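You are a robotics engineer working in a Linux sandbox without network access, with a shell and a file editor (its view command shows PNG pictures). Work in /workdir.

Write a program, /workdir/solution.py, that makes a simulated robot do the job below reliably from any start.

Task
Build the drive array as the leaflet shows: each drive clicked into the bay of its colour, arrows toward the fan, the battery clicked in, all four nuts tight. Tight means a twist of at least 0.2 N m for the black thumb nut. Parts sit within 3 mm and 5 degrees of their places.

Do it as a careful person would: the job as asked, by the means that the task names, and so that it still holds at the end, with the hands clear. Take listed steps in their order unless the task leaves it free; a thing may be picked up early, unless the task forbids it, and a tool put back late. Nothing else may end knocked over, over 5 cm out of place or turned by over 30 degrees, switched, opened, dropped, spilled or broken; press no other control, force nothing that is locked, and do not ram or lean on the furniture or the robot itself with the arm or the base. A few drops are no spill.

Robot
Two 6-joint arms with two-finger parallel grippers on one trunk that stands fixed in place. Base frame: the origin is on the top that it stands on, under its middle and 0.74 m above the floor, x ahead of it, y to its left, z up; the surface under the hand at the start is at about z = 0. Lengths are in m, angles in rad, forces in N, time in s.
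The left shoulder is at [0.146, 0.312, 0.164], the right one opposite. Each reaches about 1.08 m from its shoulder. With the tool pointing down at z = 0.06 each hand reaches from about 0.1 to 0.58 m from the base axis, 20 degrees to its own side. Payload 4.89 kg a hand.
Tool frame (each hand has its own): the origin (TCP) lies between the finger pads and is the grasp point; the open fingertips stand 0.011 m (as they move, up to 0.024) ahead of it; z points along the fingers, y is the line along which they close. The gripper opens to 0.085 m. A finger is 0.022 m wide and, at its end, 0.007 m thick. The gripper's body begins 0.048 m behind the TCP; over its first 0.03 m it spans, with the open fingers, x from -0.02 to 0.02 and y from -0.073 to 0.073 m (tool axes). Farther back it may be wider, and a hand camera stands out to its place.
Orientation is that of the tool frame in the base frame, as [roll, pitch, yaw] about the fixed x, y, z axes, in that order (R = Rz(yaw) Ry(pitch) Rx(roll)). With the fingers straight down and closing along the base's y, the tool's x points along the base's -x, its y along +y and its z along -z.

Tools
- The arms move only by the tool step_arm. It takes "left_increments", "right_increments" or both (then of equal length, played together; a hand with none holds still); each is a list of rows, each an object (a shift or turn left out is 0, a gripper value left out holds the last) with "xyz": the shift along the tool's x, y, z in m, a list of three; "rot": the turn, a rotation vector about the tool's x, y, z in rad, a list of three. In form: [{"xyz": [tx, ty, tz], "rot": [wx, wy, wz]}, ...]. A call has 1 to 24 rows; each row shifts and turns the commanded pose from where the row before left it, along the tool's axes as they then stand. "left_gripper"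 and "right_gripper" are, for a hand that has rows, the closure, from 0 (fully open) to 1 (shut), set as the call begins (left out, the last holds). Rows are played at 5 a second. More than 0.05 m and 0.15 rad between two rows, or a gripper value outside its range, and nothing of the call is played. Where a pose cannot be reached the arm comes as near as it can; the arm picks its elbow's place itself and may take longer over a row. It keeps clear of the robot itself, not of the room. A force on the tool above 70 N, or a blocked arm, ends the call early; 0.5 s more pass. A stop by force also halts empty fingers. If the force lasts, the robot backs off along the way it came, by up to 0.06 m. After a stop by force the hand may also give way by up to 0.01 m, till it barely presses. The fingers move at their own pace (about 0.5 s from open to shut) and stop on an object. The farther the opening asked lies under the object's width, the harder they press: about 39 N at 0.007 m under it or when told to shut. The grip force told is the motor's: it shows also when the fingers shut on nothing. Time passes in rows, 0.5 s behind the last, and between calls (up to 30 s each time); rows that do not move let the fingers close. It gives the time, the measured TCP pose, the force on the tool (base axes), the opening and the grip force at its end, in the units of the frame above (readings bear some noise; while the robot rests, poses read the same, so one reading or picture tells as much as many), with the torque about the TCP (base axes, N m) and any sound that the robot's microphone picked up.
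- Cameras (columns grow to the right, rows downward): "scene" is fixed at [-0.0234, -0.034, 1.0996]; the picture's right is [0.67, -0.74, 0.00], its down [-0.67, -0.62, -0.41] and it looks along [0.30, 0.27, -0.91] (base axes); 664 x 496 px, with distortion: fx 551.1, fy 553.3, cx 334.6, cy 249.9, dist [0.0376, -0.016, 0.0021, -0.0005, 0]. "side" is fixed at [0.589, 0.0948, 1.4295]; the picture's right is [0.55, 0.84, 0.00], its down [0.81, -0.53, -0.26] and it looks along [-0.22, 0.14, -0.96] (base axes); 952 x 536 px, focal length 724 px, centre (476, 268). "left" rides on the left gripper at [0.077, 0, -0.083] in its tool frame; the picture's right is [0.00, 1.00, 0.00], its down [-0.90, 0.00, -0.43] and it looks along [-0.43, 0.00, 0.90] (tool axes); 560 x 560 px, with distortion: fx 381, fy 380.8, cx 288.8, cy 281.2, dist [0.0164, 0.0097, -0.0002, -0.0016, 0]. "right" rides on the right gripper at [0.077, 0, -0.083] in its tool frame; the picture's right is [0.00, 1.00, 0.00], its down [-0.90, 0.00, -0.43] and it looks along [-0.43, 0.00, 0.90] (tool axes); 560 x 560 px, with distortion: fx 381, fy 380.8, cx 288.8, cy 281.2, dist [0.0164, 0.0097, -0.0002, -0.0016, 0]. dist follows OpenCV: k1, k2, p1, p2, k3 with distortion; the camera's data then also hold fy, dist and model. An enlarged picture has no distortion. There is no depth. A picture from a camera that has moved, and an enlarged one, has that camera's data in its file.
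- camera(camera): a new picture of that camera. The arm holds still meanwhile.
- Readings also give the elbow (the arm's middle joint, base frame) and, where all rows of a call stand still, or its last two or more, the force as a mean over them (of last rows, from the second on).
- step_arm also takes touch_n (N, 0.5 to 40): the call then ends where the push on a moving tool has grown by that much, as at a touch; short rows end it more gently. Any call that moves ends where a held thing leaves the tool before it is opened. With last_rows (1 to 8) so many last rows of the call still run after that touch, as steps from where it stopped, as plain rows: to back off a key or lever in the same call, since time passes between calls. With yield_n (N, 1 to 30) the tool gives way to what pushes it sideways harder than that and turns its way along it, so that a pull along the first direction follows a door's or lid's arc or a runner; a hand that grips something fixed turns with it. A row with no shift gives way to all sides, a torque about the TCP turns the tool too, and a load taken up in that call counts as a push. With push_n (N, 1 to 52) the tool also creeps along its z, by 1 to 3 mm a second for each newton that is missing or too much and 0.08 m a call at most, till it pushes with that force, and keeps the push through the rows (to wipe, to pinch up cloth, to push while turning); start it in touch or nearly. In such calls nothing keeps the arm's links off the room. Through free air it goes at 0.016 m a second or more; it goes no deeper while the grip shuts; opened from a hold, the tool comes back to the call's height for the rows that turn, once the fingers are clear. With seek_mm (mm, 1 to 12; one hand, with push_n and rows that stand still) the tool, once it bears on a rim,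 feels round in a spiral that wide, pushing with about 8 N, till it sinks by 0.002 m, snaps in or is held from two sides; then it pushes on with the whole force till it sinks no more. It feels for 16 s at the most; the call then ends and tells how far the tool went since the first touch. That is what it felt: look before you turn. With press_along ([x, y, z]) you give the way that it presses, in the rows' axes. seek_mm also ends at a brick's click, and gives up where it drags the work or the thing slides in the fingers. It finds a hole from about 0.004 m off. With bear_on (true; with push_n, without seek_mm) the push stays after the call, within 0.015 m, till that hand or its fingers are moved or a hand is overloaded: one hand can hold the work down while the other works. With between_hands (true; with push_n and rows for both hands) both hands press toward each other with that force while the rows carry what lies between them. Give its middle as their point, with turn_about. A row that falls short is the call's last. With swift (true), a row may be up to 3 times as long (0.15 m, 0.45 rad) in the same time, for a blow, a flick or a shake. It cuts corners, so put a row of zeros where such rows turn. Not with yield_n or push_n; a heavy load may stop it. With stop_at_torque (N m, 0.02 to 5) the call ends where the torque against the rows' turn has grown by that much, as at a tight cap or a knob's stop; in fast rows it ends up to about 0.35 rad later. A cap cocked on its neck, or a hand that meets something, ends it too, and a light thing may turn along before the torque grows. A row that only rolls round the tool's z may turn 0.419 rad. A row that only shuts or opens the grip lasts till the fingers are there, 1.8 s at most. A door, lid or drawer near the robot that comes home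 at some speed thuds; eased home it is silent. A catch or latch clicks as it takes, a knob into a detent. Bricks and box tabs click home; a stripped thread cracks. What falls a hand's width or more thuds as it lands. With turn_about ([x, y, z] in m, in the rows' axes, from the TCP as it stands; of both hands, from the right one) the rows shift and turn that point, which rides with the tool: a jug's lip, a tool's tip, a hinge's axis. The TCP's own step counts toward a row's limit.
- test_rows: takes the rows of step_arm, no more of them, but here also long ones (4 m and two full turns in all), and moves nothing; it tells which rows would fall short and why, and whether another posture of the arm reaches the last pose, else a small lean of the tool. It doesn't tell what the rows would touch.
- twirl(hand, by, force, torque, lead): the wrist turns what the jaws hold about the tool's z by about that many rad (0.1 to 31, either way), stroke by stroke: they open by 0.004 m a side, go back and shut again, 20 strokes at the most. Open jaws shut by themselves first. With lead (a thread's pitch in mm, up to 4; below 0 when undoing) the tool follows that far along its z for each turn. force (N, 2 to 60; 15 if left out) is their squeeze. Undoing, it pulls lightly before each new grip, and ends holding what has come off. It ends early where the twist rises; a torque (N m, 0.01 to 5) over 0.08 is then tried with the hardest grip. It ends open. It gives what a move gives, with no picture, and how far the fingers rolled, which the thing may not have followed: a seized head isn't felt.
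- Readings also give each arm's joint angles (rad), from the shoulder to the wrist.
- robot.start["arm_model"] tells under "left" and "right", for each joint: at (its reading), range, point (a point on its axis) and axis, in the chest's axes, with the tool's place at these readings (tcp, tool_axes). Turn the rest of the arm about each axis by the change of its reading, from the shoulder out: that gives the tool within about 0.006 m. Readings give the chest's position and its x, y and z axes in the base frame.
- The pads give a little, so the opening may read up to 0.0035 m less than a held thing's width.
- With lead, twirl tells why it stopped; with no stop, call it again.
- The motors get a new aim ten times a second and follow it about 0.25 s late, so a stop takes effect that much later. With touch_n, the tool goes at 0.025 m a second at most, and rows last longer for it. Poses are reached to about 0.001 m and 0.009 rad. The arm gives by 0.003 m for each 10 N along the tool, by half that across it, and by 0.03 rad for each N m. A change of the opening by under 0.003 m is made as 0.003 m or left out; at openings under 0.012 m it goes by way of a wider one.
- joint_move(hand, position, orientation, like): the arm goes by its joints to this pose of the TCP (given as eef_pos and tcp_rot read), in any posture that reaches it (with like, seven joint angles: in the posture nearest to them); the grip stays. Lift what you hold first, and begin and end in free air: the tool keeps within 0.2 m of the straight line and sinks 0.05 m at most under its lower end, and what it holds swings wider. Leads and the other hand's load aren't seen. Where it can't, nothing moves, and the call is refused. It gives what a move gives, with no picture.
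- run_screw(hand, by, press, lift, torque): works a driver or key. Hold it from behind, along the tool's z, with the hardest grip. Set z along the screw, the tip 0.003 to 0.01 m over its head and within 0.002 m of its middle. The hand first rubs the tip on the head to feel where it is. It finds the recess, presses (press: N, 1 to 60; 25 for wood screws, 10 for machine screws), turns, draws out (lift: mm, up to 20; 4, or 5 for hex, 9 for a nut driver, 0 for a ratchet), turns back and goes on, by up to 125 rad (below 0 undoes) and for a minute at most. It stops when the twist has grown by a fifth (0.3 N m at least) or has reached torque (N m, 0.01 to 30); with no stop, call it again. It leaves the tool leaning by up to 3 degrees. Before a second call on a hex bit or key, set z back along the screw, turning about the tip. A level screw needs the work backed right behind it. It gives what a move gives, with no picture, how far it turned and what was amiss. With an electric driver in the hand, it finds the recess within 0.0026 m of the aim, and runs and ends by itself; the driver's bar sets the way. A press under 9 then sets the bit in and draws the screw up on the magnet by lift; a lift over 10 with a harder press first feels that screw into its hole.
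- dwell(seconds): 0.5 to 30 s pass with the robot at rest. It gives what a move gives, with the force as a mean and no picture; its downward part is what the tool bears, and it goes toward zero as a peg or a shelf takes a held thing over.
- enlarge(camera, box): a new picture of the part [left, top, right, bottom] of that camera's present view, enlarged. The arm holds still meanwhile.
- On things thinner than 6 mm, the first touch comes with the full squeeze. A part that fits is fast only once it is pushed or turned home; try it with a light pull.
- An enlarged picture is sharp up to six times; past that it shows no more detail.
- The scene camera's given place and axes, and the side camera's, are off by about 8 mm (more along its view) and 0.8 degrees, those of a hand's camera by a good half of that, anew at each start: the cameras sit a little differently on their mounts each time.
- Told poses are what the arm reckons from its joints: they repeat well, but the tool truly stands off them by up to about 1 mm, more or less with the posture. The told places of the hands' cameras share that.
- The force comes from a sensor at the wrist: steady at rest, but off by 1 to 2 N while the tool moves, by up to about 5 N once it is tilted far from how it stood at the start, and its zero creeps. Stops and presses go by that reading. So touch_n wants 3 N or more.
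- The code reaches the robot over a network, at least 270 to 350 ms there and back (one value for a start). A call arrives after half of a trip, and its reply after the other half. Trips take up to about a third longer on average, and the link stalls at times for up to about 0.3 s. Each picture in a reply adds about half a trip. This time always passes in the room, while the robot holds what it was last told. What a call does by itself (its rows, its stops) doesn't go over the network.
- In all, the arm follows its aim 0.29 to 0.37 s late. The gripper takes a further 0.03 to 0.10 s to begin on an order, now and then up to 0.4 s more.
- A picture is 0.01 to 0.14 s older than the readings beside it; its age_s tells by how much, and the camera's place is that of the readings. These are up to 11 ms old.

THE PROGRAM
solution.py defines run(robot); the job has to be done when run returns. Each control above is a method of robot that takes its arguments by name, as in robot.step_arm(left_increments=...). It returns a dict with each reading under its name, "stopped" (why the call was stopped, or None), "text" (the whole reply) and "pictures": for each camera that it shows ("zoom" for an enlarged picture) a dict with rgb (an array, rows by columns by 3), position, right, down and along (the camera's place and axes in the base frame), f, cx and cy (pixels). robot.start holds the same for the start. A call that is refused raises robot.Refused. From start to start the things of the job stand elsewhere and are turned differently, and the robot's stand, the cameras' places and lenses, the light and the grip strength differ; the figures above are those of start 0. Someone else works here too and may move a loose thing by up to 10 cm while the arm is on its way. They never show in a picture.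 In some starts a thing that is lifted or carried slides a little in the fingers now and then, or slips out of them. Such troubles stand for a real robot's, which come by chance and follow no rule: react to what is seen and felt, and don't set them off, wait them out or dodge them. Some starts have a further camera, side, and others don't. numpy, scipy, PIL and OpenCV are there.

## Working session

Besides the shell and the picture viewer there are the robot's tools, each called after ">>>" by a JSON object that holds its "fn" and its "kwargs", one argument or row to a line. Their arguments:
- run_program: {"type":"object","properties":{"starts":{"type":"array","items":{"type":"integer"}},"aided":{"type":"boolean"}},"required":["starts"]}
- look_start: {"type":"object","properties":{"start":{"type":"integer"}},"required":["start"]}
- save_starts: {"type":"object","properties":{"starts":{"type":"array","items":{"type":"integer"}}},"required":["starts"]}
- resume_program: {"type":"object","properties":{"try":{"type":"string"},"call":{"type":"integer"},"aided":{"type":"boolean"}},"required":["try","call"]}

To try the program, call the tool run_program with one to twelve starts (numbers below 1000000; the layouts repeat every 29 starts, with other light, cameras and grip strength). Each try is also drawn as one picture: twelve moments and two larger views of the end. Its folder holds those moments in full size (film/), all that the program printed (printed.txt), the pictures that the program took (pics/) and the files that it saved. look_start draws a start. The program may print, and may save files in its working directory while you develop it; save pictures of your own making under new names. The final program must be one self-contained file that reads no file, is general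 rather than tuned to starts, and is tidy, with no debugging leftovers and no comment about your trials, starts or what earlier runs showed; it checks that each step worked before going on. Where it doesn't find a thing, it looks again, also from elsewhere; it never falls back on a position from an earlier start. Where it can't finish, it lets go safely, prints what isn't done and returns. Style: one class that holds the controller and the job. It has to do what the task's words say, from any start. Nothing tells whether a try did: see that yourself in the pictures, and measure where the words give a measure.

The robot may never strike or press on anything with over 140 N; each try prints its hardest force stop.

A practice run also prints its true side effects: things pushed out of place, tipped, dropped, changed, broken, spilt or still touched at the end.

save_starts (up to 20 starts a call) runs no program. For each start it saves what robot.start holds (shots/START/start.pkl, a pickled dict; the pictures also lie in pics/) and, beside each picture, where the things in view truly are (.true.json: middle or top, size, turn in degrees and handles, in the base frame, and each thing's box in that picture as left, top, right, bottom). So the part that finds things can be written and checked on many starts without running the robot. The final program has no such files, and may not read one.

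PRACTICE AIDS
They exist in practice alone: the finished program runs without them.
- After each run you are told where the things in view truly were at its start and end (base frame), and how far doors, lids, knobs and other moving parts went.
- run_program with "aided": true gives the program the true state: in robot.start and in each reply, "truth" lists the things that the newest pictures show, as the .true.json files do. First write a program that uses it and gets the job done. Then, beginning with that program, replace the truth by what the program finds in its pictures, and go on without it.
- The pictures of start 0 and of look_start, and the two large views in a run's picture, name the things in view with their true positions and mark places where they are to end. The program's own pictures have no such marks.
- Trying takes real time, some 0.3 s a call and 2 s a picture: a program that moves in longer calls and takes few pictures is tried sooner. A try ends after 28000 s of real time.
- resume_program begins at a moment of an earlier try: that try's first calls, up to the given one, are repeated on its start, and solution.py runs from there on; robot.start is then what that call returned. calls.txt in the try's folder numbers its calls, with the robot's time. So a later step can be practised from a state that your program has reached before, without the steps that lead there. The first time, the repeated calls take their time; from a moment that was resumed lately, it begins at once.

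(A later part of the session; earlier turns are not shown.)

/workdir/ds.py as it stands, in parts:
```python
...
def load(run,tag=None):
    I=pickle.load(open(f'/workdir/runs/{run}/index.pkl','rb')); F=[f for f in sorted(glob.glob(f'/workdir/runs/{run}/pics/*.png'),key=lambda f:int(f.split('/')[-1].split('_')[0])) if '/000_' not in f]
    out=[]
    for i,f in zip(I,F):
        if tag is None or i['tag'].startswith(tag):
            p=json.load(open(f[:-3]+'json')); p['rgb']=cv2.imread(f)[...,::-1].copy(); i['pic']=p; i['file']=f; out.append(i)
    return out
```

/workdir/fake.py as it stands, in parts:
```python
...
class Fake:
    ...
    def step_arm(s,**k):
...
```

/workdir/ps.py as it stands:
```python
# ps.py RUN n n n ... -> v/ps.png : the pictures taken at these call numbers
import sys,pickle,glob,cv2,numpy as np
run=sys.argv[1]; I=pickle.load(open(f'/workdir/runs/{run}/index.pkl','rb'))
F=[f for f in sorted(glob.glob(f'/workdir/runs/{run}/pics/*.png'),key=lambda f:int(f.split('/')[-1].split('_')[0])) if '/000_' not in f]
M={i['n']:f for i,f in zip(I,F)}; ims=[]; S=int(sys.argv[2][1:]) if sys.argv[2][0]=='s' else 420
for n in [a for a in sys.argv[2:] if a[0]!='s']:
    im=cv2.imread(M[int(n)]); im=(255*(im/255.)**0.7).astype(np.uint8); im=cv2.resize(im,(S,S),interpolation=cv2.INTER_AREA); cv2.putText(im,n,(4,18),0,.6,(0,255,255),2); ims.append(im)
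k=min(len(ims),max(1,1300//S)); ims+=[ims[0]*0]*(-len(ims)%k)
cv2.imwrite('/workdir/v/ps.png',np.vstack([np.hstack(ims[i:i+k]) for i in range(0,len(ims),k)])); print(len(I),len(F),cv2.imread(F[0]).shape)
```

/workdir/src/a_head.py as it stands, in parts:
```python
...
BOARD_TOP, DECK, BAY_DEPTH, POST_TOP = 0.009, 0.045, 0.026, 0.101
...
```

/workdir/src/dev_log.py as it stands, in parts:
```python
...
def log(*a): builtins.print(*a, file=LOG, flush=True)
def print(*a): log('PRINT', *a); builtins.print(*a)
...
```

View /workdir/v/ps.png

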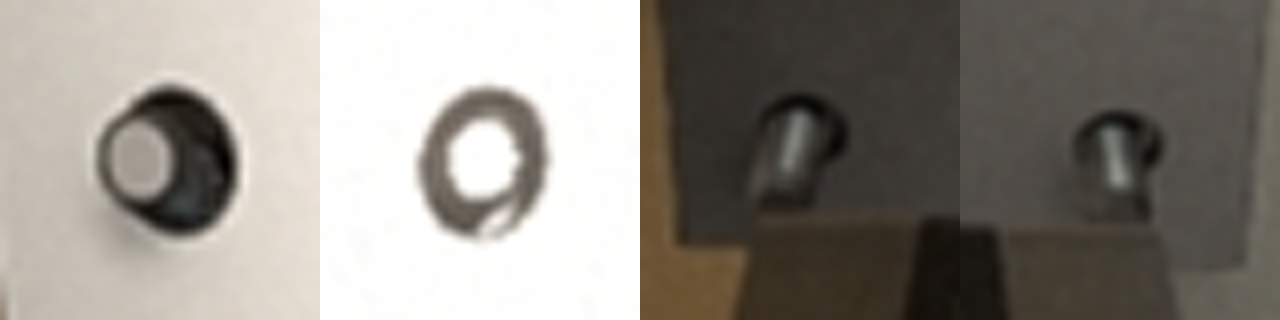

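```bash
cd /workdir && cat > lg.sh <<'EOF'
# lg.sh RUN from to
sed -n "$2,$3p" /workdir/runs/$1/log.txt | sed -e 's/stops so far: [0-9]*, the hardest at [0-9]* N\( | \)\?//; s/ *$//' | grep -v " pic " | grep -vE "step . [0-9]+s.*g8[45]\.[0-9] c=0.0$" | sed -e 's/ step / /; s/stopped in row \([0-9]*\) ([a-z]* hand): /r\1 /; s/from first start/d/; s/; the commanded pose is now the measured one//; s/ lead=1.0 torque=0.3//; s/the twist at the wrist //' | cut -c1-${4:-200}
EOF
bash lg.sh 010_start0 352 378; echo ...;  bash lg.sh 010_start0 388 412; echo ...; bash lg.sh 010_start0 574 627
```

```text
  fit measure sleeve 0.84 [233.4 120.7 226.9] y45.3 t1.8 d [1.0 1.1 -4.8]
INHAND [-2.1 0.1 47.0] y180.0 t179.6 moved [-2.1 0.1 2.5]
  fit track_chassis chassis 0.81 [278.8 240.1 43.8] y-0.2 t0.1 d [0.1 -0.2 0.3]
  fit target sleeve post 0.71 [228.4 118.3 144.7] y-0.2 t0.1 d [1.6 1.5 -0.0]
GOAL [228.5 118.3 86.7] y44.8 t0.1
304 L 538s [225.7 117.0 240.4] [0.2 0.3 -135.3] F [0.1 0.2 -1.0] g15.6
305 L 540s [227.1 117.0 240.2] [0.2 0.3 -135.3] F [0.3 0.1 -0.6] g15.6
306 L 543s [227.1 117.0 225.6] [0.2 0.3 -135.3] F [-0.2 0.0 -0.8] g15.6 touch_n=4
307 L 544s [227.6 116.4 223.4] [0.1 0.3 -135.3] F [-0.4 1.2 0.0] g15.6 touch_n=15 r4 TOUCH
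308 L 546s [227.4 116.6 223.0] [0.2 0.3 -135.3] F [-0.3 0.8 -1.2] g15.6 touch_n=15 r3 TOUCH
309 L 548s [227.5 116.6 224.0] [0.2 0.3 -135.3] F [-0.4 0.2 -0.9] g15.6
310 L 550s [227.5 116.6 223.9] [0.2 0.3 -135.3] F [-0.1 0.1 -0.7] g23.8 c=0.73
311 L 551s [228.4 116.8 283.2] [0.2 0.3 -135.3] F [-0.6 0.5 -0.1] g23.8
  fit track_chassis chassis 0.74 [278.8 240.2 43.6] y-0.1 t0.1 d [-0.0 0.1 -0.2]
  fit offset sleeve sleeve 0.85 [227.6 118.1 91.1] y44.9 t0.8 d [-0.9 -0.2 4.5]
OFFSET [-0.8 0.5 4.5] y0.0 t0.7
313 L 554s [228.6 116.6 284.2] [0.2 0.3 -135.3] F [-0.8 0.2 -0.8] g0.0 c=1.0
314 L 556s [230.4 119.6 169.1] [-0.7 0.2 -135.4] F [-0.8 0.5 6.1] g5.9  r5 the force on the tool passed its limit at 70 N (the readings are from after the stop)
315 L 557s [230.4 119.6 169.2] [-0.7 0.2 -135.4] F [0.1 0.8 -0.3] g5.9
316 L 560s [230.1 119.9 157.5] [-0.7 0.2 -135.4] F [-0.8 0.6 0.6] g5.9 touch_n=12 r7 TOUCH
317 L 561s [229.7 120.7 202.4] [-0.3 0.1 -135.3] F [-0.6 1.1 0.5] g28.1 c=0.67
  fit track_chassis chassis 0.81 [279.1 240.5 43.6] y-0.2 t0.1 d [0.3 0.3 0.0]
  fit offset sleeve sleeve 0.81 [228.0 118.6 88.5] y44.8 t0.4 d [-0.6 -0.1 1.9]
OFFSET [-0.5 0.3 1.9] y0.0 t0.3
===== install sleeve [309.4 51.0 53.0] y-0.2 t0.3
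...
  fit measure sleeve 0.79 [229.6 363.8 227.0] y-180.0 t0.2 d [-0.5 -0.4 -2.1]
INHAND [3.6 0.4 44.3] y-180.0 t172.5 moved [-0.8 0.4 0.2]
  fit track_chassis chassis 0.64 [278.3 239.9 43.5] y-0.2 t0.1 d [-0.8 -0.6 -0.1]
  fit target sleeve post 0.63 [228.4 361.9 144.4] y-0.2 t0.1 d [1.4 1.3 -0.0]
GOAL [228.5 361.9 86.4] y179.8 t0.1
331 L 586s [230.3 363.0 237.6] [-0.6 7.4 -0.5] F [0.1 0.6 -0.4] g14.8
332 L 588s [231.1 362.0 237.7] [0.5 7.7 0.1] F [-0.1 0.5 -0.1] g14.8
333 L 591s [231.0 362.2 222.8] [0.4 7.8 0.1] F [-0.7 0.1 1.0] g14.8 touch_n=4
334 L 592s [231.4 362.2 222.8] [0.5 7.7 0.1] F [0.1 0.3 0.7] g14.8 touch_n=15 r3 TOUCH
335 L 594s [232.0 362.2 222.6] [0.4 7.7 0.1] F [0.0 0.3 0.7] g14.8 touch_n=15 r3 TOUCH
336 L 596s [232.0 362.2 222.6] [0.4 7.7 0.1] F [-0.2 0.1 -0.1] g14.8
337 L 598s [232.0 362.2 222.6] [0.4 7.7 0.1] F [-0.3 0.2 -0.3] g22.6 c=0.73
338 L 599s [231.5 361.9 282.8] [0.4 7.7 0.1] F [-0.8 -0.5 -0.1] g22.6
  fit track_chassis chassis 0.57 [278.2 240.1 43.3] y-0.4 t0.1 d [-0.1 0.1 -0.2]
  fit offset sleeve sleeve 0.74 [231.0 362.1 93.1] y179.6 t0.5 d [2.0 -0.3 7.0]
OFFSET [-2.0 0.3 6.9] y0.0 t0.6
340 L 602s [231.5 361.9 282.7] [0.4 7.7 0.1] F [-0.6 -0.4 -0.9] g0.0 c=1.0
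341 L 604s [232.4 362.8 169.3] [0.4 7.9 0.1] F [-3.4 -0.4 10.9] g0.0
342 L 606s [232.6 362.9 169.4] [0.4 7.7 0.1] F [0.7 0.2 1.4] g0.0 touch_n=12 r3 TOUCH
343 L 608s [231.6 363.6 214.1] [0.4 7.7 0.1] F [-0.5 -0.1 0.1] g28.1 c=0.67
  fit track_chassis chassis 0.79 [277.9 239.6 43.3] y-0.3 t0.2 d [-0.4 -0.5 -0.0]
  fit offset sleeve sleeve 0.84 [229.1 361.7 87.3] y179.7 t0.1 d [0.7 -0.2 1.2]
...
496 R 1020s [74.2 229.3 27.3] [-1.3 0.7 -97.7] F [-0.4 0.7 1.0] g26.9 c=1.0
497 R 1022s [74.0 228.9 62.6] [-1.3 0.7 -97.7] F [0.2 0.6 -0.7] g26.9
499 R 1026s [327.1 120.1 210.6] [-0.1 -0.2 -135.0] F [0.3 1.2 -0.0] g26.9
  fit measure nut 0.86 [325.9 119.3 192.4] y-135.0 t0.7 d [-0.9 -0.8 -1.7]
INHAND [1.9 0.0 18.5] y0.0 t179.5 moved [1.9 0.0 -0.6]
  fit target nut post 0.82 [326.4 118.5 144.3] y-0.1 t0.1 d [-0.3 1.8 -0.0]
GOAL [326.4 118.5 140.3] y-135.1 t0.1
501 R 1029s [327.8 119.8 176.4] [-0.1 -0.2 -135.0] F [0.2 1.3 0.2] g26.9
502 R 1031s [327.7 119.7 176.3] [-0.1 0.3 -135.0] F [0.3 1.1 0.2] g26.9
503 R 1032s [327.8 119.8 173.2] [-0.1 0.3 -135.0] F [0.0 0.9 1.2] g26.9 touch_n=4 r4 TOUCH
504 R 1041s [326.0 118.1 167.9] [0.6 0.1 -135.1] F [0.1 0.1 7.8] g26.9 push_n=9 seek_mm=4 the right tool went since the first touch: [-0.0017, -0.0015, -0.005] | r3 it sank and bears again, or is held
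505 R 1042s [326.1 118.4 180.7] [0.6 0.3 -135.1] F [0.2 0.8 -0.9] g26.9
506 R 1043s [328.9 119.1 210.6] [0.1 0.8 -135.1] F [-0.4 0.6 -0.3] g26.9
  fit measure nut 0.87 [328.1 118.5 192.3] y-135.1 t0.4 d [0.1 0.1 -2.6]
INHAND [1.7 0.1 18.6] y0.0 t179.6 moved [1.7 0.1 -0.4]
  fit target nut post 0.79 [324.8 117.8 144.3] y-0.1 t0.1 d [-2.0 1.0 -0.0]
GOAL [324.8 117.8 140.3] y-135.1 t0.1
508 R 1046s [327.2 118.8 177.4] [0.1 0.3 -135.1] F [0.5 0.6 0.1] g26.9
509 R 1048s [325.7 119.0 177.4] [0.1 0.3 -135.1] F [0.3 0.8 0.4] g26.9
510 R 1049s [325.7 118.9 173.1] [0.1 0.3 -135.1] F [-0.5 0.7 0.5] g26.9 touch_n=4 r4 TOUCH
511 R 1056s [324.4 117.3 168.2] [0.3 0.2 -135.0] F [-0.3 1.0 7.7] g26.9 push_n=9 seek_mm=4 the right tool went since the first touch: [-0.0012, -0.0014, -0.0049] | r3 it sank and bears again, or is he
512 R 1057s [324.5 117.4 180.7] [0.3 0.2 -135.0] F [0.3 -0.1 -0.2] g26.9
513 R 1059s [329.6 119.3 210.9] [0.3 0.4 -135.0] F [-0.2 0.6 0.1] g26.9
  fit measure nut 0.87 [329.0 118.7 192.2] y-135.0 t0.5 d [0.3 0.3 -3.0]
INHAND [1.4 0.1 19.1] y0.0 t179.9 moved [1.4 0.1 0.1]
  fit target nut post 0.41 [327.4 120.2 144.3] y-0.1 t0.1 d [0.7 3.5 0.0]
GOAL [327.4 120.2 140.3] y-135.1 t0.1
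515 R 1061s [328.1 120.6 178.1] [0.2 0.4 -135.0] F [-0.2 1.2 -0.0] g26.9
516 R 1063s [328.4 122.2 176.8] [0.2 -0.1 -135.0] F [-0.4 0.6 0.6] g26.9
517 R 1065s [328.1 120.9 177.9] [0.2 -0.1 -135.0] F [-0.0 0.8 0.1] g26.9
518 R 1066s [328.2 120.6 173.1] [0.2 -0.1 -135.0] F [-0.5 0.6 1.1] g26.9 touch_n=4 r5 TOUCH
519 R 1074s [330.4 123.4 168.6] [0.9 0.4 -135.0] F [0.6 1.4 7.7] g26.9 push_n=9 seek_mm=4 the right tool went since the first touch: [0.0019, 0.0026, -0.0044] | r3 it sank and bears again, or is held 
520 R 1076s [330.5 123.4 180.7] [0.9 0.3 -135.0] F [-0.3 0.9 -0.1] g26.9
521 R 1077s [329.5 118.7 211.4] [0.3 -0.2 -135.0] F [-0.8 0.5 0.2] g26.9
  fit measure nut 0.88 [329.0 118.2 192.7] y-135.0 t2.2 d [0.1 0.1 -2.4]
INHAND [1.3 0.1 19.0] y0.1 t178.0 moved [1.3 0.1 -0.0]
  fit target nut post 0.39 [327.0 119.3 144.3] y-0.1 t0.1 d [0.3 2.5 0.0]
GOAL [328.3 118.2 140.3] y-135.1 t0.1
523 R 1080s [327.8 118.4 177.0] [0.2 2.9 -135.0] F [-0.3 0.6 0.2] g26.9
524 R 1081s [328.6 119.3 177.0] [-0.4 2.4 -135.1] F [-0.3 0.7 0.6] g26.9
525 R 1083s [328.7 117.9 177.0] [0.2 2.4 -135.0] F [-0.5 0.4 0.5] g26.9
526 R 1085s [328.4 118.1 173.0] [0.1 2.4 -135.0] F [0.2 1.2 1.1] g26.9 touch_n=4 r5 TOUCH
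527 R 1096s [337.7 119.5 162.1] [0.0 2.2 -134.4] F [0.3 0.2 7.6] g26.9 push_n=9 seek_mm=4 the right tool went since the first touch: [0.0092, 0.0016, -0.0108] | r3 it sank and bears again, or is held 
528 twir R 1114s [337.2 116.0 160.2] [-1.0 0.9 132.1] F [0.1 0.6 0.5] g5.5 by=6 heard: thud | fingers rolled: 1.379 | strokes: 2 | stopped: the grip shut on nothing
529 R 1116s [336.8 115.6 179.7] [-1.0 0.9 132.1] F [0.1 0.1 -0.1] g40.2 c=0.53
  fit offset nut nut 0.36 [327.5 117.2 150.6] y-118.3 t0.2 d [-0.8 -1.1 10.2]
OFFSET False
PRINT nut: it has come off its post
===== recover nut [337.3 119.2 143.1] y-134.5 t0.1
```

```bash
cd /workdir && grep -E "^WAY|^INSPECT|TEST" runs/010_start0/log.txt | tail -48 | cut -c1-170 | uniq -w 12 | head -50; for r in 0 4 9; do grep -E "touch_n=15" runs/010_start$r/log.txt | grep -E "g1[3-6]\." | sed 's/stops so far[^|]*|\?//' | awk '{printf "%s z%s %s; ", $1, $7, $NF}'; echo; done
```

```text
INSPECT True [359.4 -109.6 9.6] y-90.4 t19.0
WAY None
INSPECT False [456.6 -273.9 15.3] y167.5 t23.8
INSPECT True [359.6 -109.7 9.2] y-90.9 t18.9
WAY None
INSPECT True [359.6 -109.7 9.2] y-59.5 t19.0
WAY None
INSPECT True [359.6 -109.6 9.6] y-59.4 t19.0
WAY None
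INSPECT True [359.5 -109.8 9.5] y-122.8 t19.0
WAY None
INSPECT True [359.5 -109.8 9.4] y27.5 t18.9
WAY None
INSPECT True [359.5 -109.5 9.5] y-90.7 t19.0
WAY None
INSPECT True [359.5 -109.7 9.6] y-59.3 t19.0
WAY None
INSPECT True [359.6 -109.5 9.5] y-30.0 t19.1
WAY None
INSPECT True [359.6 -109.6 9.3] y-122.2 t18.8
WAY None
INSPECT True [359.5 -109.6 9.5] y26.9 t18.9
WAY None
INSPECT True [359.6 -109.7 8.9] y-1.0 t19.1
WAY None
WAY left cost 1.51 gap 38 grip [20.6 0.0 19.1] y0.0 t45.0 take [370.3 -99.2 32.7] y65.6 t30.0 put [428.5 180.5 36.1] y90.0 t45.0
262 z132.6] touch_n=15; 263 z132.6] touch_n=15; 285 z132.3] TOUCH; 307 z223.4] TOUCH; 308 z223.0] TOUCH; 334 z222.8] TOUCH; 335 z222.6] TOUCH; 373 z174.1] touch_n=15; 
313 z132.8] touch_n=15; 314 z132.8] touch_n=15; 337 z221.8] TOUCH; 338 z220.9] TOUCH; 361 z133.1] touch_n=15; 362 z133.1] touch_n=15; 392 z223.1] TOUCH; 393 z223.1] TOUCH; 425 z177.2] touch_n=15; 
257 z134.0] touch_n=15; 258 z134.0] touch_n=15; 281 z133.7] touch_n=15; 282 z133.7] touch_n=15; 303 z133.3] touch_n=15; 304 z133.3] touch_n=15; 323 z134.0] touch_n=15; 324 z134.0] touch_n=15; 348 z176.1] touch_n=15; 
```

```bash
cd /workdir && python ps.py 010_start0 s320 450 453 456 461 717 720 723 946 && python - <<'EOF'
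import pickle,numpy as np
np.set_printoptions(precision=3,suppress=True)
I=pickle.load(open('/workdir/runs/010_start0/index.pkl','rb'))
i=[i for i in I if i['n']==727][0]; print(i['bench'],i['chassis'])
EOF
```

```text
219 219 (560, 560, 3)
[[ 1.     0.002  0.     0.279]
 [-0.002  1.     0.     0.24 ]
 [ 0.     0.     1.     0.   ]
 [ 0.     0.     0.     1.   ]] [[ 1.     0.002 -0.002  0.279]
 [-0.002  1.     0.001  0.24 ]
 [ 0.002 -0.001  1.     0.043]
 [ 0.     0.     0.     1.   ]]
```

View /workdir/v/ps.png

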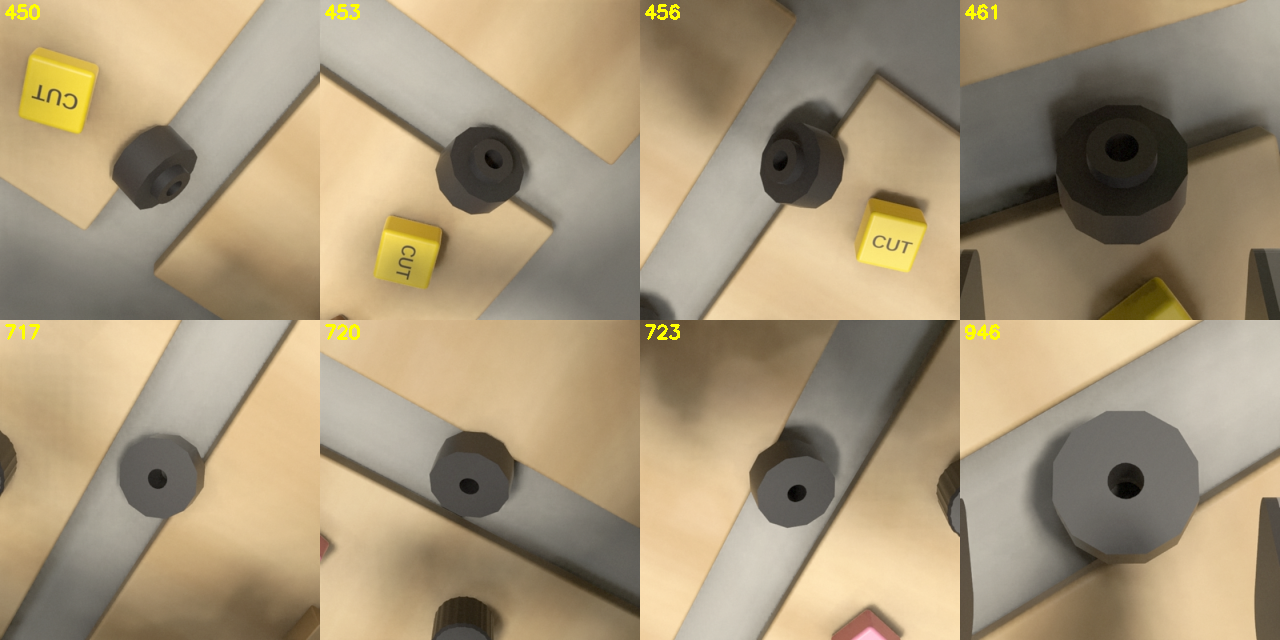

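```bash
cd /workdir && grep -n "sleeve" src/dev_aided.py | cut -c1-220; sed -n '/def insert/,/def /p' src/dev_aided.py | head -40 | cut -c1-200; n=$(grep -n -i "sleeve" runs/008_start0/log.txt | head -3); echo "$n" | cut -c1-150
```

```text
3:KIND={'yellow drive':'yellow','blue drive':'blue','red drive':'red','green drive':'green','orange battery':'battery','black fan cassette':'fan','white dust filter':'filter','silver top plate':'plate','silver sleeve':'s
88:        for k in ['battery','yellow','blue','red','green','fan','filter','sleeve','plate','nut']:
257:===== sleeve [245.0 50.0 52.0] 0
260:208 pic look sleeve
262:210 pic look sleeve
```

```bash
cd /workdir && for s in 0 5 9 13; do awk '/===== sleeve/{f=1} /===== plate/{f=0} f' runs/008_start$s/log.txt | grep -E "touch_n|push_n|seek" | grep -E "g1[3-7]\." | sed -e 's/stops so far: [0-9]*, the hardest at [0-9]* N\( | \)\?//; s/stopped in row \([0-9]*\) ([a-z]* hand): /r\1 /; s/; the commanded.*//; s/ step / /; s/\[[-0-9. ]*\] F/F/' | cut -c1-150 | head -12; echo; done; grep -n "touch_n\|push_n" src/dev_aided.py | cut -c1-200
```

```text
225 R 461s [228.7 361.8 228.8] F [-0.1 0.7 -0.1] M [-90 -30 20] g16.0 touch_n=4 
226 R 466s [228.4 361.8 135.4] F [-0.1 1.1 -0.3] M [-130 -40 10] g16.0 touch_n=6 
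227 R 468s [228.4 361.6 132.5] F [-0.6 -0.5 3.0] M [-50 -70 0] g16.0 touch_n=6 
250 R 506s [327.6 361.9 233.1] F [-0.9 0.3 0.1] M [0 -120 10] g16.0 touch_n=4 r6 TOUCH
253 R 523s [331.3 364.5 221.2] F [-0.6 0.3 7.0] M [-90 -90 10] g16.0 push_n=9 seek_mm=4 press_along=[-0.  0.  1.] the right tool went since the first 
255 R 525s [331.3 364.5 221.2] F [-0.1 1.0 0.5] M [-80 -90 0] g16.0 touch_n=6 r3 TOUCH
275 R 556s [227.3 117.9 227.9] F [-0.2 0.6 -0.1] M [-60 -30 0] g16.0 touch_n=4 
276 R 562s [227.8 117.5 134.9] F [1.1 -1.8 1.9] M [70 -70 10] g16.0 touch_n=6 
277 R 564s [227.4 117.3 133.7] F [3.0 -3.5 3.8] M [10 -110 20] g16.0 touch_n=6 r3 TOUCH
298 R 597s [324.6 118.3 228.3] F [0.0 0.2 0.3] M [-20 -30 20] g16.0 touch_n=4 
299 R 602s [324.8 118.4 134.6] F [-0.2 1.2 -0.1] M [-160 -50 30] g16.0 touch_n=6 
300 R 604s [324.6 118.5 131.2] F [-0.4 0.8 0.1] M [-100 -110 20] g16.0 touch_n=6 

220 R 450s [229.3 362.1 228.5] F [-0.2 -0.2 0.1] M [0 -40 20] g16.0 touch_n=4 
221 R 455s [228.6 363.0 156.2] F [-0.1 -0.1 0.9] M [80 10 20] g16.0 touch_n=6 r21 TOUCH
242 R 488s [325.6 363.8 234.2] F [0.1 0.0 0.1] M [50 -20 20] g16.0 touch_n=4 r6 TOUCH
245 R 509s [325.2 363.6 231.1] F [-0.2 -0.1 7.4] M [-10 -130 -10] g16.0 push_n=9 seek_mm=4 press_along=[0. 0. 1.] the right tool went since the first 
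247 R 511s [324.9 364.1 230.2] F [-0.4 0.3 -0.1] M [-50 -50 0] g15.5 touch_n=6 r3 TOUCH
268 R 542s [228.0 117.6 228.5] F [-0.1 0.5 0.4] M [-60 -10 20] g16.0 touch_n=4 
269 R 548s [227.7 118.1 138.0] F [-0.3 0.0 -0.4] M [0 -40 10] g16.0 touch_n=6 r24 TOUCH
292 R 584s [327.3 116.6 228.1] F [0.3 -0.7 0.0] M [90 80 40] g16.0 touch_n=4 
293 R 590s [327.4 116.4 134.6] F [-0.3 0.0 -0.3] M [-10 -40 10] g16.0 touch_n=6 
294 R 591s [327.4 116.3 130.6] F [-0.2 -0.2 0.1] M [20 -60 10] g16.0 touch_n=6 

241 R 410s [178.2 212.0 228.7] F [0.1 -0.1 -0.2] M [10 10 10] g16.0 touch_n=4 
242 R 416s [178.2 211.9 134.9] F [-0.5 0.6 0.2] M [-80 -50 20] g16.0 touch_n=6 
243 R 417s [178.3 212.0 133.8] F [-0.3 0.7 1.1] M [-80 -40 20] g16.0 touch_n=6 r2 TOUCH
264 R 449s [278.0 213.0 226.7] F [-0.1 0.2 -0.1] M [-10 0 0] g16.0 touch_n=4 
265 R 454s [278.1 213.0 133.4] F [-0.1 0.1 0.0] M [0 -20 10] g16.0 touch_n=6 
266 R 456s [278.2 213.2 132.4] F [-0.1 -0.2 4.5] M [40 -20 0] g16.0 touch_n=6 r3 TOUCH
287 R 486s [176.4 -31.9 227.9] F [0.4 0.2 0.0] M [-30 -10 10] g16.0 touch_n=4 
288 R 487s [176.9 -31.6 222.6] F [-0.1 0.7 0.4] M [-70 -60 10] g16.0 touch_n=6 r3 TOUCH
309 R 517s [278.3 -31.9 229.6] F [-0.1 0.3 -0.0] M [-20 0 10] g16.0 touch_n=4 
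310 R 523s [278.1 -31.9 135.4] F [0.0 1.0 -0.2] M [-130 -40 10] g16.0 touch_n=6 
311 R 524s [277.6 -31.7 133.5] F [-0.7 -0.2 3.7] M [10 -50 10] g16.0 touch_n=6 r3 TOUCH

212 R 406s [179.1 214.1 229.8] F [-2.1 -1.2 -0.4] M [-60 140 20] g15.8 touch_n=4 
213 R 408s [178.9 214.1 223.1] F [-1.2 -0.4 -1.6] M [10 -80 0] g15.8 touch_n=6 r4 TOUCH
235 R 444s [278.2 211.8 228.3] F [-0.7 -0.2 -0.3] M [50 -10 10] g15.8 touch_n=4 
236 R 445s [278.6 212.3 223.1] F [-0.5 0.3 0.6] M [60 -100 20] g15.8 touch_n=6 r4 TOUCH
258 R 479s [179.2 -31.5 229.6] F [-0.7 0.3 0.4] M [50 -40 10] g15.8 touch_n=4 r4 TOUCH
259 R 480s [179.5 -31.7 229.5] F [0.1 0.7 0.1] M [140 -50 10] g15.8 touch_n=6 r3 TOUCH
281 R 514s [276.9 -29.9 234.8] F [0.2 -0.6 -0.2] M [70 10 10] g15.8 touch_n=4 r6 TOUCH
284 R 522s [277.1 -30.9 223.6] F [-0.5 -0.7 5.4] M [60 20 0] g15.8 push_n=9 seek_mm=4 press_along=[-0.  0.  1.] the right tool went since the first to
286 R 524s [277.1 -31.0 223.6] F [-0.5 -0.3 -1.3] M [10 -50 20] g15.8 touch_n=6 r3 TOUCH

48:        if not s.glide(snapped(take),touch_n=6,rest=1): log('BLOCKED'); s.rise(0.05); return
60:        if not s.rise(-0.011,stride=0.002,touch_n=4) and s.tool()[2,3]>put[2,3]+depth-0.003:
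62:            s.note(s.robot.step_arm(**{s.hand+'_increments':[{}]*3},push_n=9,seek_mm=4,press_along=(-s.tool()[2,:3]).tolist())); s.aim[s.hand]=snapped(s.tool())
65:            s.rise(put[2,3]-0.011-s.aim[s.hand][2,3],stride=0.003,touch_n=30,rest=3); log('PUSH',s.heard,fmt(s.tool()[:3,3]-put[:3,3],1000))
69:            s.rise(put[2,3]-0.003-s.aim[s.hand][2,3],stride=0.004,touch_n=6,rest=3); log('DOWN',fmt(s.tool()[:3,3]-put[:3,3],1000))
```

```bash
cd /workdir
sed -n '423,427p' runs/010_start4/calls.txt | cut -c1-160; cat > solution.py <<'EOF'
import numpy as np
def run(robot):
    def show(tag,r):
        print(tag,np.round(np.array(r['right_eef_pos'])*1000,1),np.round(np.degrees(r['right_tcp_rot']),1),np.round(r['right_force'],1),r['stopped'])
    def truth():
        t=robot.camera(camera='scene')['truth']
        print([(x['name'][-6:],x['centre'],x['yaw'],x['tilt']) for x in t if 'plate' in x['name'] or 'filter' in x['name']])
    print(list(robot.start)[:30]); truth()
    Z=[{},{}]
    a=np.radians(0.5)
    for tag,rows in (('yaw',[{'rot':[0,0,a]},{},{'rot':[0,0,-2*a]},{},{'rot':[0,0,a]}]),('y',[{'xyz':[0,.001,0]},{},{'xyz':[0,-.002,0]},{},{'xyz':[0,.001,0]}]),('x',[{'xyz':[.001,0,0]},{},{'xyz':[-.002,0,0]},{},{'xyz':[.001,0,0]}])):
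        show(tag,robot.step_arm(right_increments=rows+Z,push_n=5))
    truth()
EOF
```

```text
423 745.2 s step_arm
424 748.2 s step_arm
425 750.3 s step_arm
426 751.7 s step_arm
427 753.6 s step_arm
```

>>> {"fn": "resume_program", "kwargs": {
  "try": "010_start4",
  "call": 426,
  "aided": true
}}

```text
start 4: the program ran to its end; ended at 760 s after 5 calls; force stops 0; side effects: array lid is still touched; picture: runs/011_start4/film.png
truly, at the start (base frame, m): black fan cassette middle [0.392, -0.304, 0.031], turned 163.0 degrees; white dust filter middle [0.375, -0.165, 0.062], turned -90.0 degrees; silver top plate middle [0.378, 0.09, 0.029], turned -90.0 degrees; silver sleeve middle [0.195, -0.1, 0.052], turned -90.0 degrees; silver sleeve middle [0.195, -0.155, 0.052], turned -90.0 degrees; silver sleeve middle [0.26, -0.1, 0.052], turned -90.0 degrees; silver sleeve middle [0.26, -0.155, 0.052], turned -90.0 degrees; red drive middle [0.24, 0.35, 0.061], turned -90.0 degrees; yellow drive middle [0.24, 0.27, 0.061], turned -90.0 degrees; green drive middle [0.24, 0.39, 0.061], turned -90.0 degrees; blue drive middle [0.24, 0.31, 0.061], turned -90.0 degrees; orange battery middle [0.334, 0.269, 0.045], turned -39.0 degrees; black thumb nut middle [0.019, -0.165, 0.008], turned 151.0 degrees; black thumb nut middle [0.296, -0.206, 0.017], turned -80.0 degrees; black thumb nut middle [0.107, -0.166, 0.008], turned -79.0 degrees; black thumb nut middle [0.113, -0.04, 0.008], turned 57.0 degrees
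truly, at the end (base frame, m): black fan cassette middle [0.229, 0.026, 0.068], turned -90.0 degrees; white dust filter middle [0.229, -0.008, 0.072], turned -90.0 degrees; silver top plate middle [0.227, 0.09, 0.151], turned -90.0 degrees; silver sleeve middle [0.179, -0.032, 0.088], turned -86.0 degrees; silver sleeve middle [0.178, 0.212, 0.088], turned -41.0 degrees; silver sleeve middle [0.278, -0.032, 0.088], turned -52.0 degrees; silver sleeve middle [0.278, 0.211, 0.088], turned -47.0 degrees; red drive middle [0.228, 0.164, 0.071], turned -90.0 degrees; yellow drive middle [0.228, 0.131, 0.071], turned -90.0 degrees; green drive middle [0.228, 0.098, 0.071], turned -90.0 degrees; blue drive middle [0.228, 0.065, 0.071], turned -90.0 degrees; orange battery middle [0.228, 0.2, 0.055], turned -90.0 degrees; black thumb nut middle [0.019, -0.165, 0.008], turned 151.0 degrees; black thumb nut middle [0.296, -0.206, 0.017], turned -81.0 degrees; black thumb nut middle [0.107, -0.166, 0.008], turned -79.0 degrees; black thumb nut middle [0.113, -0.04, 0.008], turned 57.0 degrees
['stopped', 'text', 'clock', 'left_eef_pos', 'left_tcp_rot', 'left_force', 'left_torque', 'left_finger_gap', 'left_grip_force', 'left_joint angles', 'left_elbow', 'right_eef_pos', 'right_tcp_rot', 'right_force', 'right_torque', 'right_finger_gap', 'right_grip_force', 'right_joint angles', 'right_elbow', "right joints allow a turn about the tool's z of", 'chest position', 'chest axes', 'truth', 'pictures', 'arm_model']
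[('filter', [0.229, -0.008, 0.072], -90.0, 0), (' plate', [0.227, 0.09, 0.153], -90.0, 1)]
yaw [227.1  88.9 175.9] [-179.6    1.2  -89.9] [ 3.2  0.2 -0.5] None
y [227.2  88.6 175.2] [-179.7    1.3  -89.9] [0.6 0.2 1.5] None
x [227.1  88.7 175.3] [-179.7    1.1  -90. ] [ 0.3  0.4 -0.5] None
[('filter', [0.229, -0.008, 0.072], -90.0, 0), (' plate', [0.227, 0.09, 0.151], -90.0, 0)]
```

```bash
cd /workdir; cat > solution.py <<'EOF'
import numpy as np
def run(robot):
    def show(tag,r):
        print(tag,round(r['clock']),np.round(np.array(r['left_eef_pos'])*1000,1),np.round(np.degrees(r['left_tcp_rot']),1),np.round(r['left_force'],1),str(r['stopped'])[:90],[l for l in r['text'].split('\n') if 'first touch' in l])
    show('s',robot.start)
    for k in range(2):
        r=robot.step_arm(left_increments=[{}]*3,push_n=9,seek_mm=3); show('seek',r)
        if r['left_eef_pos'][2]<0.21: break
    show('down',robot.step_arm(left_increments=[{'xyz':[0,0,.004]}]*20,touch_n=10))
EOF
```

```text
(no output)
```

>>> {"fn": "resume_program", "kwargs": {
  "try": "010_start0",
  "call": 307
}}

```text
start 0: the program ran to its end; ended at 557 s after 2 calls; force stops 0; side effects: array sleeve is still touched; picture: runs/012_start0/film.png
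truly, at the start (base frame, m): black fan cassette middle [0.425, 0.045, 0.058], turned -90.0 degrees; white dust filter middle [0.425, -0.015, 0.062], turned -90.0 degrees; silver top plate middle [0.428, 0.24, 0.029], turned -90.0 degrees; silver sleeve middle [0.245, 0.05, 0.052], turned -90.0 degrees; silver sleeve middle [0.245, -0.005, 0.052], turned -90.0 degrees; silver sleeve middle [0.31, 0.05, 0.052], turned -90.0 degrees; silver sleeve middle [0.31, -0.005, 0.052], turned -90.0 degrees; red drive middle [0.29, 0.5, 0.061], turned -90.0 degrees; yellow drive middle [0.29, 0.42, 0.061], turned -90.0 degrees; green drive middle [0.29, 0.54, 0.061], turned -90.0 degrees; blue drive middle [0.29, 0.46, 0.061], turned -90.0 degrees; orange battery middle [0.388, 0.476, 0.045], turned -105.0 degrees; black thumb nut middle [0.074, 0.229, 0.008], turned 36.0 degrees; black thumb nut middle [0.359, -0.11, 0.01], turned -76.0 degrees; black thumb nut middle [0.137, -0.002, 0.008], turned 38.0 degrees; black thumb nut middle [0.458, -0.124, 0.015], turned -165.0 degrees
truly, at the end (base frame, m): black fan cassette middle [0.277, 0.176, 0.068], turned -90.0 degrees; silver top plate middle [0.428, 0.24, 0.029], turned -90.0 degrees; silver sleeve middle [0.327, 0.118, 0.088], turned -89.0 degrees; silver sleeve middle [0.327, 0.362, 0.088], turned -22.0 degrees; silver sleeve middle [0.31, 0.05, 0.052], turned -90.0 degrees; silver sleeve middle [0.228, 0.118, 0.088], turned -71.0 degrees; red drive middle [0.278, 0.314, 0.071], turned -90.0 degrees; yellow drive middle [0.278, 0.281, 0.071], turned -90.0 degrees; green drive middle [0.278, 0.248, 0.071], turned -90.0 degrees; blue drive middle [0.278, 0.215, 0.071], turned -90.0 degrees; orange battery middle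 [0.278, 0.35, 0.055], turned -90.0 degrees; black thumb nut middle [0.074, 0.229, 0.008], turned 36.0 degrees; black thumb nut middle [0.359, -0.11, 0.01], turned -76.0 degrees; black thumb nut middle [0.137, -0.002, 0.008], turned 38.0 degrees; black thumb nut middle [0.458, -0.124, 0.015], turned -165.0 degrees; drive chassis middle [0.278, 0.24, 0.078], turned -90.0 degrees
s 544 [227.7 116.2 223.5] [-179.9    0.3 -135.3] [-0.4  1.2  0. ] stopped in row 4 (left hand): the force on the tool changed by as much as was asked; the c []
seek 555 [226.5 117.6 143.4] [-179.4   -0.2 -135.4] [-0.4  1.1 -0.1] None ['the left tool went since the first touch: [-0.0008, 0.001, -0.0799]']
down 557 [226.8 117.5 133.3] [-179.3   -0.2 -135.4] [-0.5 -0.2  1.1] stopped in row 5 (left hand): the force on the tool changed by as much as was asked; the c []
```

```bash
cd /workdir && bash lg.sh 010_start4 212 263 170 | grep -v "^  fit track\|^GOAL" | sed 's/ g1[23]\.[0-9]//'; for r in 0 4 9; do awk '/===== install/{if(k)printf "%s:%d/%d ", k, n, c; k=$3; n=0; c=0} /touch_n=4/{n++} /touch_n=32|touch_n=12/{c++} END{print ""}' runs/010_start$r/log.txt | cut -c1-230; done
```

```text
  fit measure green 0.90 [229.4 96.6 116.7] y-0.1 t0.0 d [1.6 0.3 -2.0]
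INHAND [1.6 -0.3 52.8] y-0.0 t179.6 moved [1.6 -0.3 -0.7]
198 R 341s [225.3 97.9 155.0] [-0.4 0.2 -0.1] F [0.2 0.2 -1.3]
199 R 343s [225.5 98.2 149.1] [-0.4 0.3 -0.1] F [-0.1 0.3 -0.9] touch_n=4 r6 TOUCH
200 R 344s [225.4 97.6 161.1] [-0.4 0.3 -0.1] F [0.1 -0.4 -1.4]
201 R 346s [227.4 97.9 169.2] [-0.0 0.8 -0.1] F [-0.2 0.1 -1.5]
  fit measure green 0.87 [226.9 97.2 116.0] y-0.0 t0.4 d [-0.1 0.1 -2.7]
INHAND [1.6 -0.4 52.9] y-0.0 t179.5 moved [1.6 -0.4 -0.6]
203 R 348s [225.7 96.6 155.9] [0.2 -0.1 -0.1] F [-0.3 0.3 -1.3]
204 R 350s [225.8 96.6 155.6] [0.1 0.4 -0.1] F [-0.5 0.5 -1.1]
205 R 352s [225.4 96.9 149.1] [0.1 0.2 -0.1] F [1.5 -0.2 -1.1] touch_n=4 r7 TOUCH
206 R 353s [225.1 97.0 160.6] [0.1 0.4 -0.1] F [0.1 0.5 -2.0]
207 R 354s [228.2 97.2 169.1] [-0.0 0.9 -0.1] F [0.4 0.3 -1.4]
  fit measure green 0.88 [227.7 96.8 116.2] y-0.0 t0.5 d [-0.0 -0.0 -2.5]
INHAND [1.5 -0.3 52.9] y-0.0 t179.5 moved [1.5 -0.3 -0.6]
209 R 357s [225.9 97.8 155.7] [-0.0 0.9 -0.1] F [0.1 -0.1 -0.8]
210 R 358s [225.7 97.8 155.3] [-0.4 0.3 -0.1] F [0.1 0.1 -1.0]
211 R 360s [226.0 98.2 147.8] [-0.3 0.2 0.0] F [0.9 0.3 -1.3] touch_n=4 r6 TOUCH
212 R 380s [230.4 99.2 124.7] [-0.5 1.8 -0.3] F [-0.4 0.3 6.2] push_n=9 seek_mm=4 the right tool went since the first touch: [0.0043, 0.0012, -0.0003]
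213 R 382s [230.5 100.0 124.7] [-0.6 1.2 -0.3] F [-16.9 -6.2 35.1] touch_n=30 r6 TOUCH
214 R 383s [230.4 100.0 124.7] [-0.6 1.2 -0.3] F [-0.3 0.0 -0.6]
215 R 385s [230.4 100.0 124.7] [-0.6 1.2 -0.3] F [-0.2 -0.2 -0.7] g20.1 c=0.76
216 R 387s [230.0 99.7 185.3] [-0.6 1.2 -0.3] F [0.0 0.1 0.0] g20.1
  fit offset green green 0.86 [226.3 97.7 71.6] y0.1 t0.3 d [-0.7 0.2 1.0]
OFFSET [-0.7 0.2 1.0] y0.2 t0.2
218 R 390s [230.0 99.7 185.2] [-0.6 1.2 -0.3] F [0.2 0.4 -0.5] g0.0 c=1.0
219 R 391s [227.6 98.4 158.5] [-0.6 1.2 -0.3] F [-0.2 0.1 0.2] g0.0
220 R 394s [228.2 98.7 147.3] [-0.3 0.6 -0.3] F [-3.0 -4.7 33.6] g0.0 touch_n=32 heard: snap | r11 TOUCH
221 R 396s [227.1 98.4 192.1] [-0.3 0.6 -0.3] F [-0.2 -0.2 -0.3] g24.8 c=0.71
  fit offset green green 0.89 [226.8 97.4 70.6] y0.2 t0.1 d [-0.2 0.1 -0.1]
OFFSET [-0.2 0.1 -0.1] y0.3 t0.1
===== inspect fan [391.4 -304.2 29.2] y-17.3 t88.9
INSPECT True [391.5 -303.9 29.7] y-16.8 t89.9
battery:3/0 yellow:1/0 blue:1/0 red:1/0 green:1/0 fan:1/0 filter:1/0 sleeve:1/0 sleeve:1/0 sleeve:1/1 sleeve:1/1 plate:2/0 nut:1/0 nut:0/0 nut:4/0 nut:0/0 nut:0/0 nut:0/0 nut:0/0 nut:1/0 nut:0/0 nut:0/0 nut:0/0 nut:0/0 nut:0/0 nut
battery:1/0 yellow:1/0 blue:1/0 red:3/0 green:3/1 fan:0/0 fan:1/0 filter:1/0 sleeve:1/0 sleeve:1/0 sleeve:1/0 sleeve:2/0 plate:2/0 nut:1/0 nut:1/0 nut:0/0 nut:1/0 nut:1/0 nut:1/0 nut:1/0 nut:1/0 nut:1/0 nut:1/0 nut:1/0 nut:1/0 nut
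battery:1/0 yellow:1/0 blue:1/0 red:1/0 green:2/0 fan:1/0 filter:1/0 sleeve:1/0 sleeve:1/0 sleeve:1/0 sleeve:1/0 plate:1/0 nut:1/0 nut:0/0 nut:1/0 nut:0/0 nut:1/0 nut:0/0 nut:0/0 nut:0/0 nut:0/0 nut:0/0 
```

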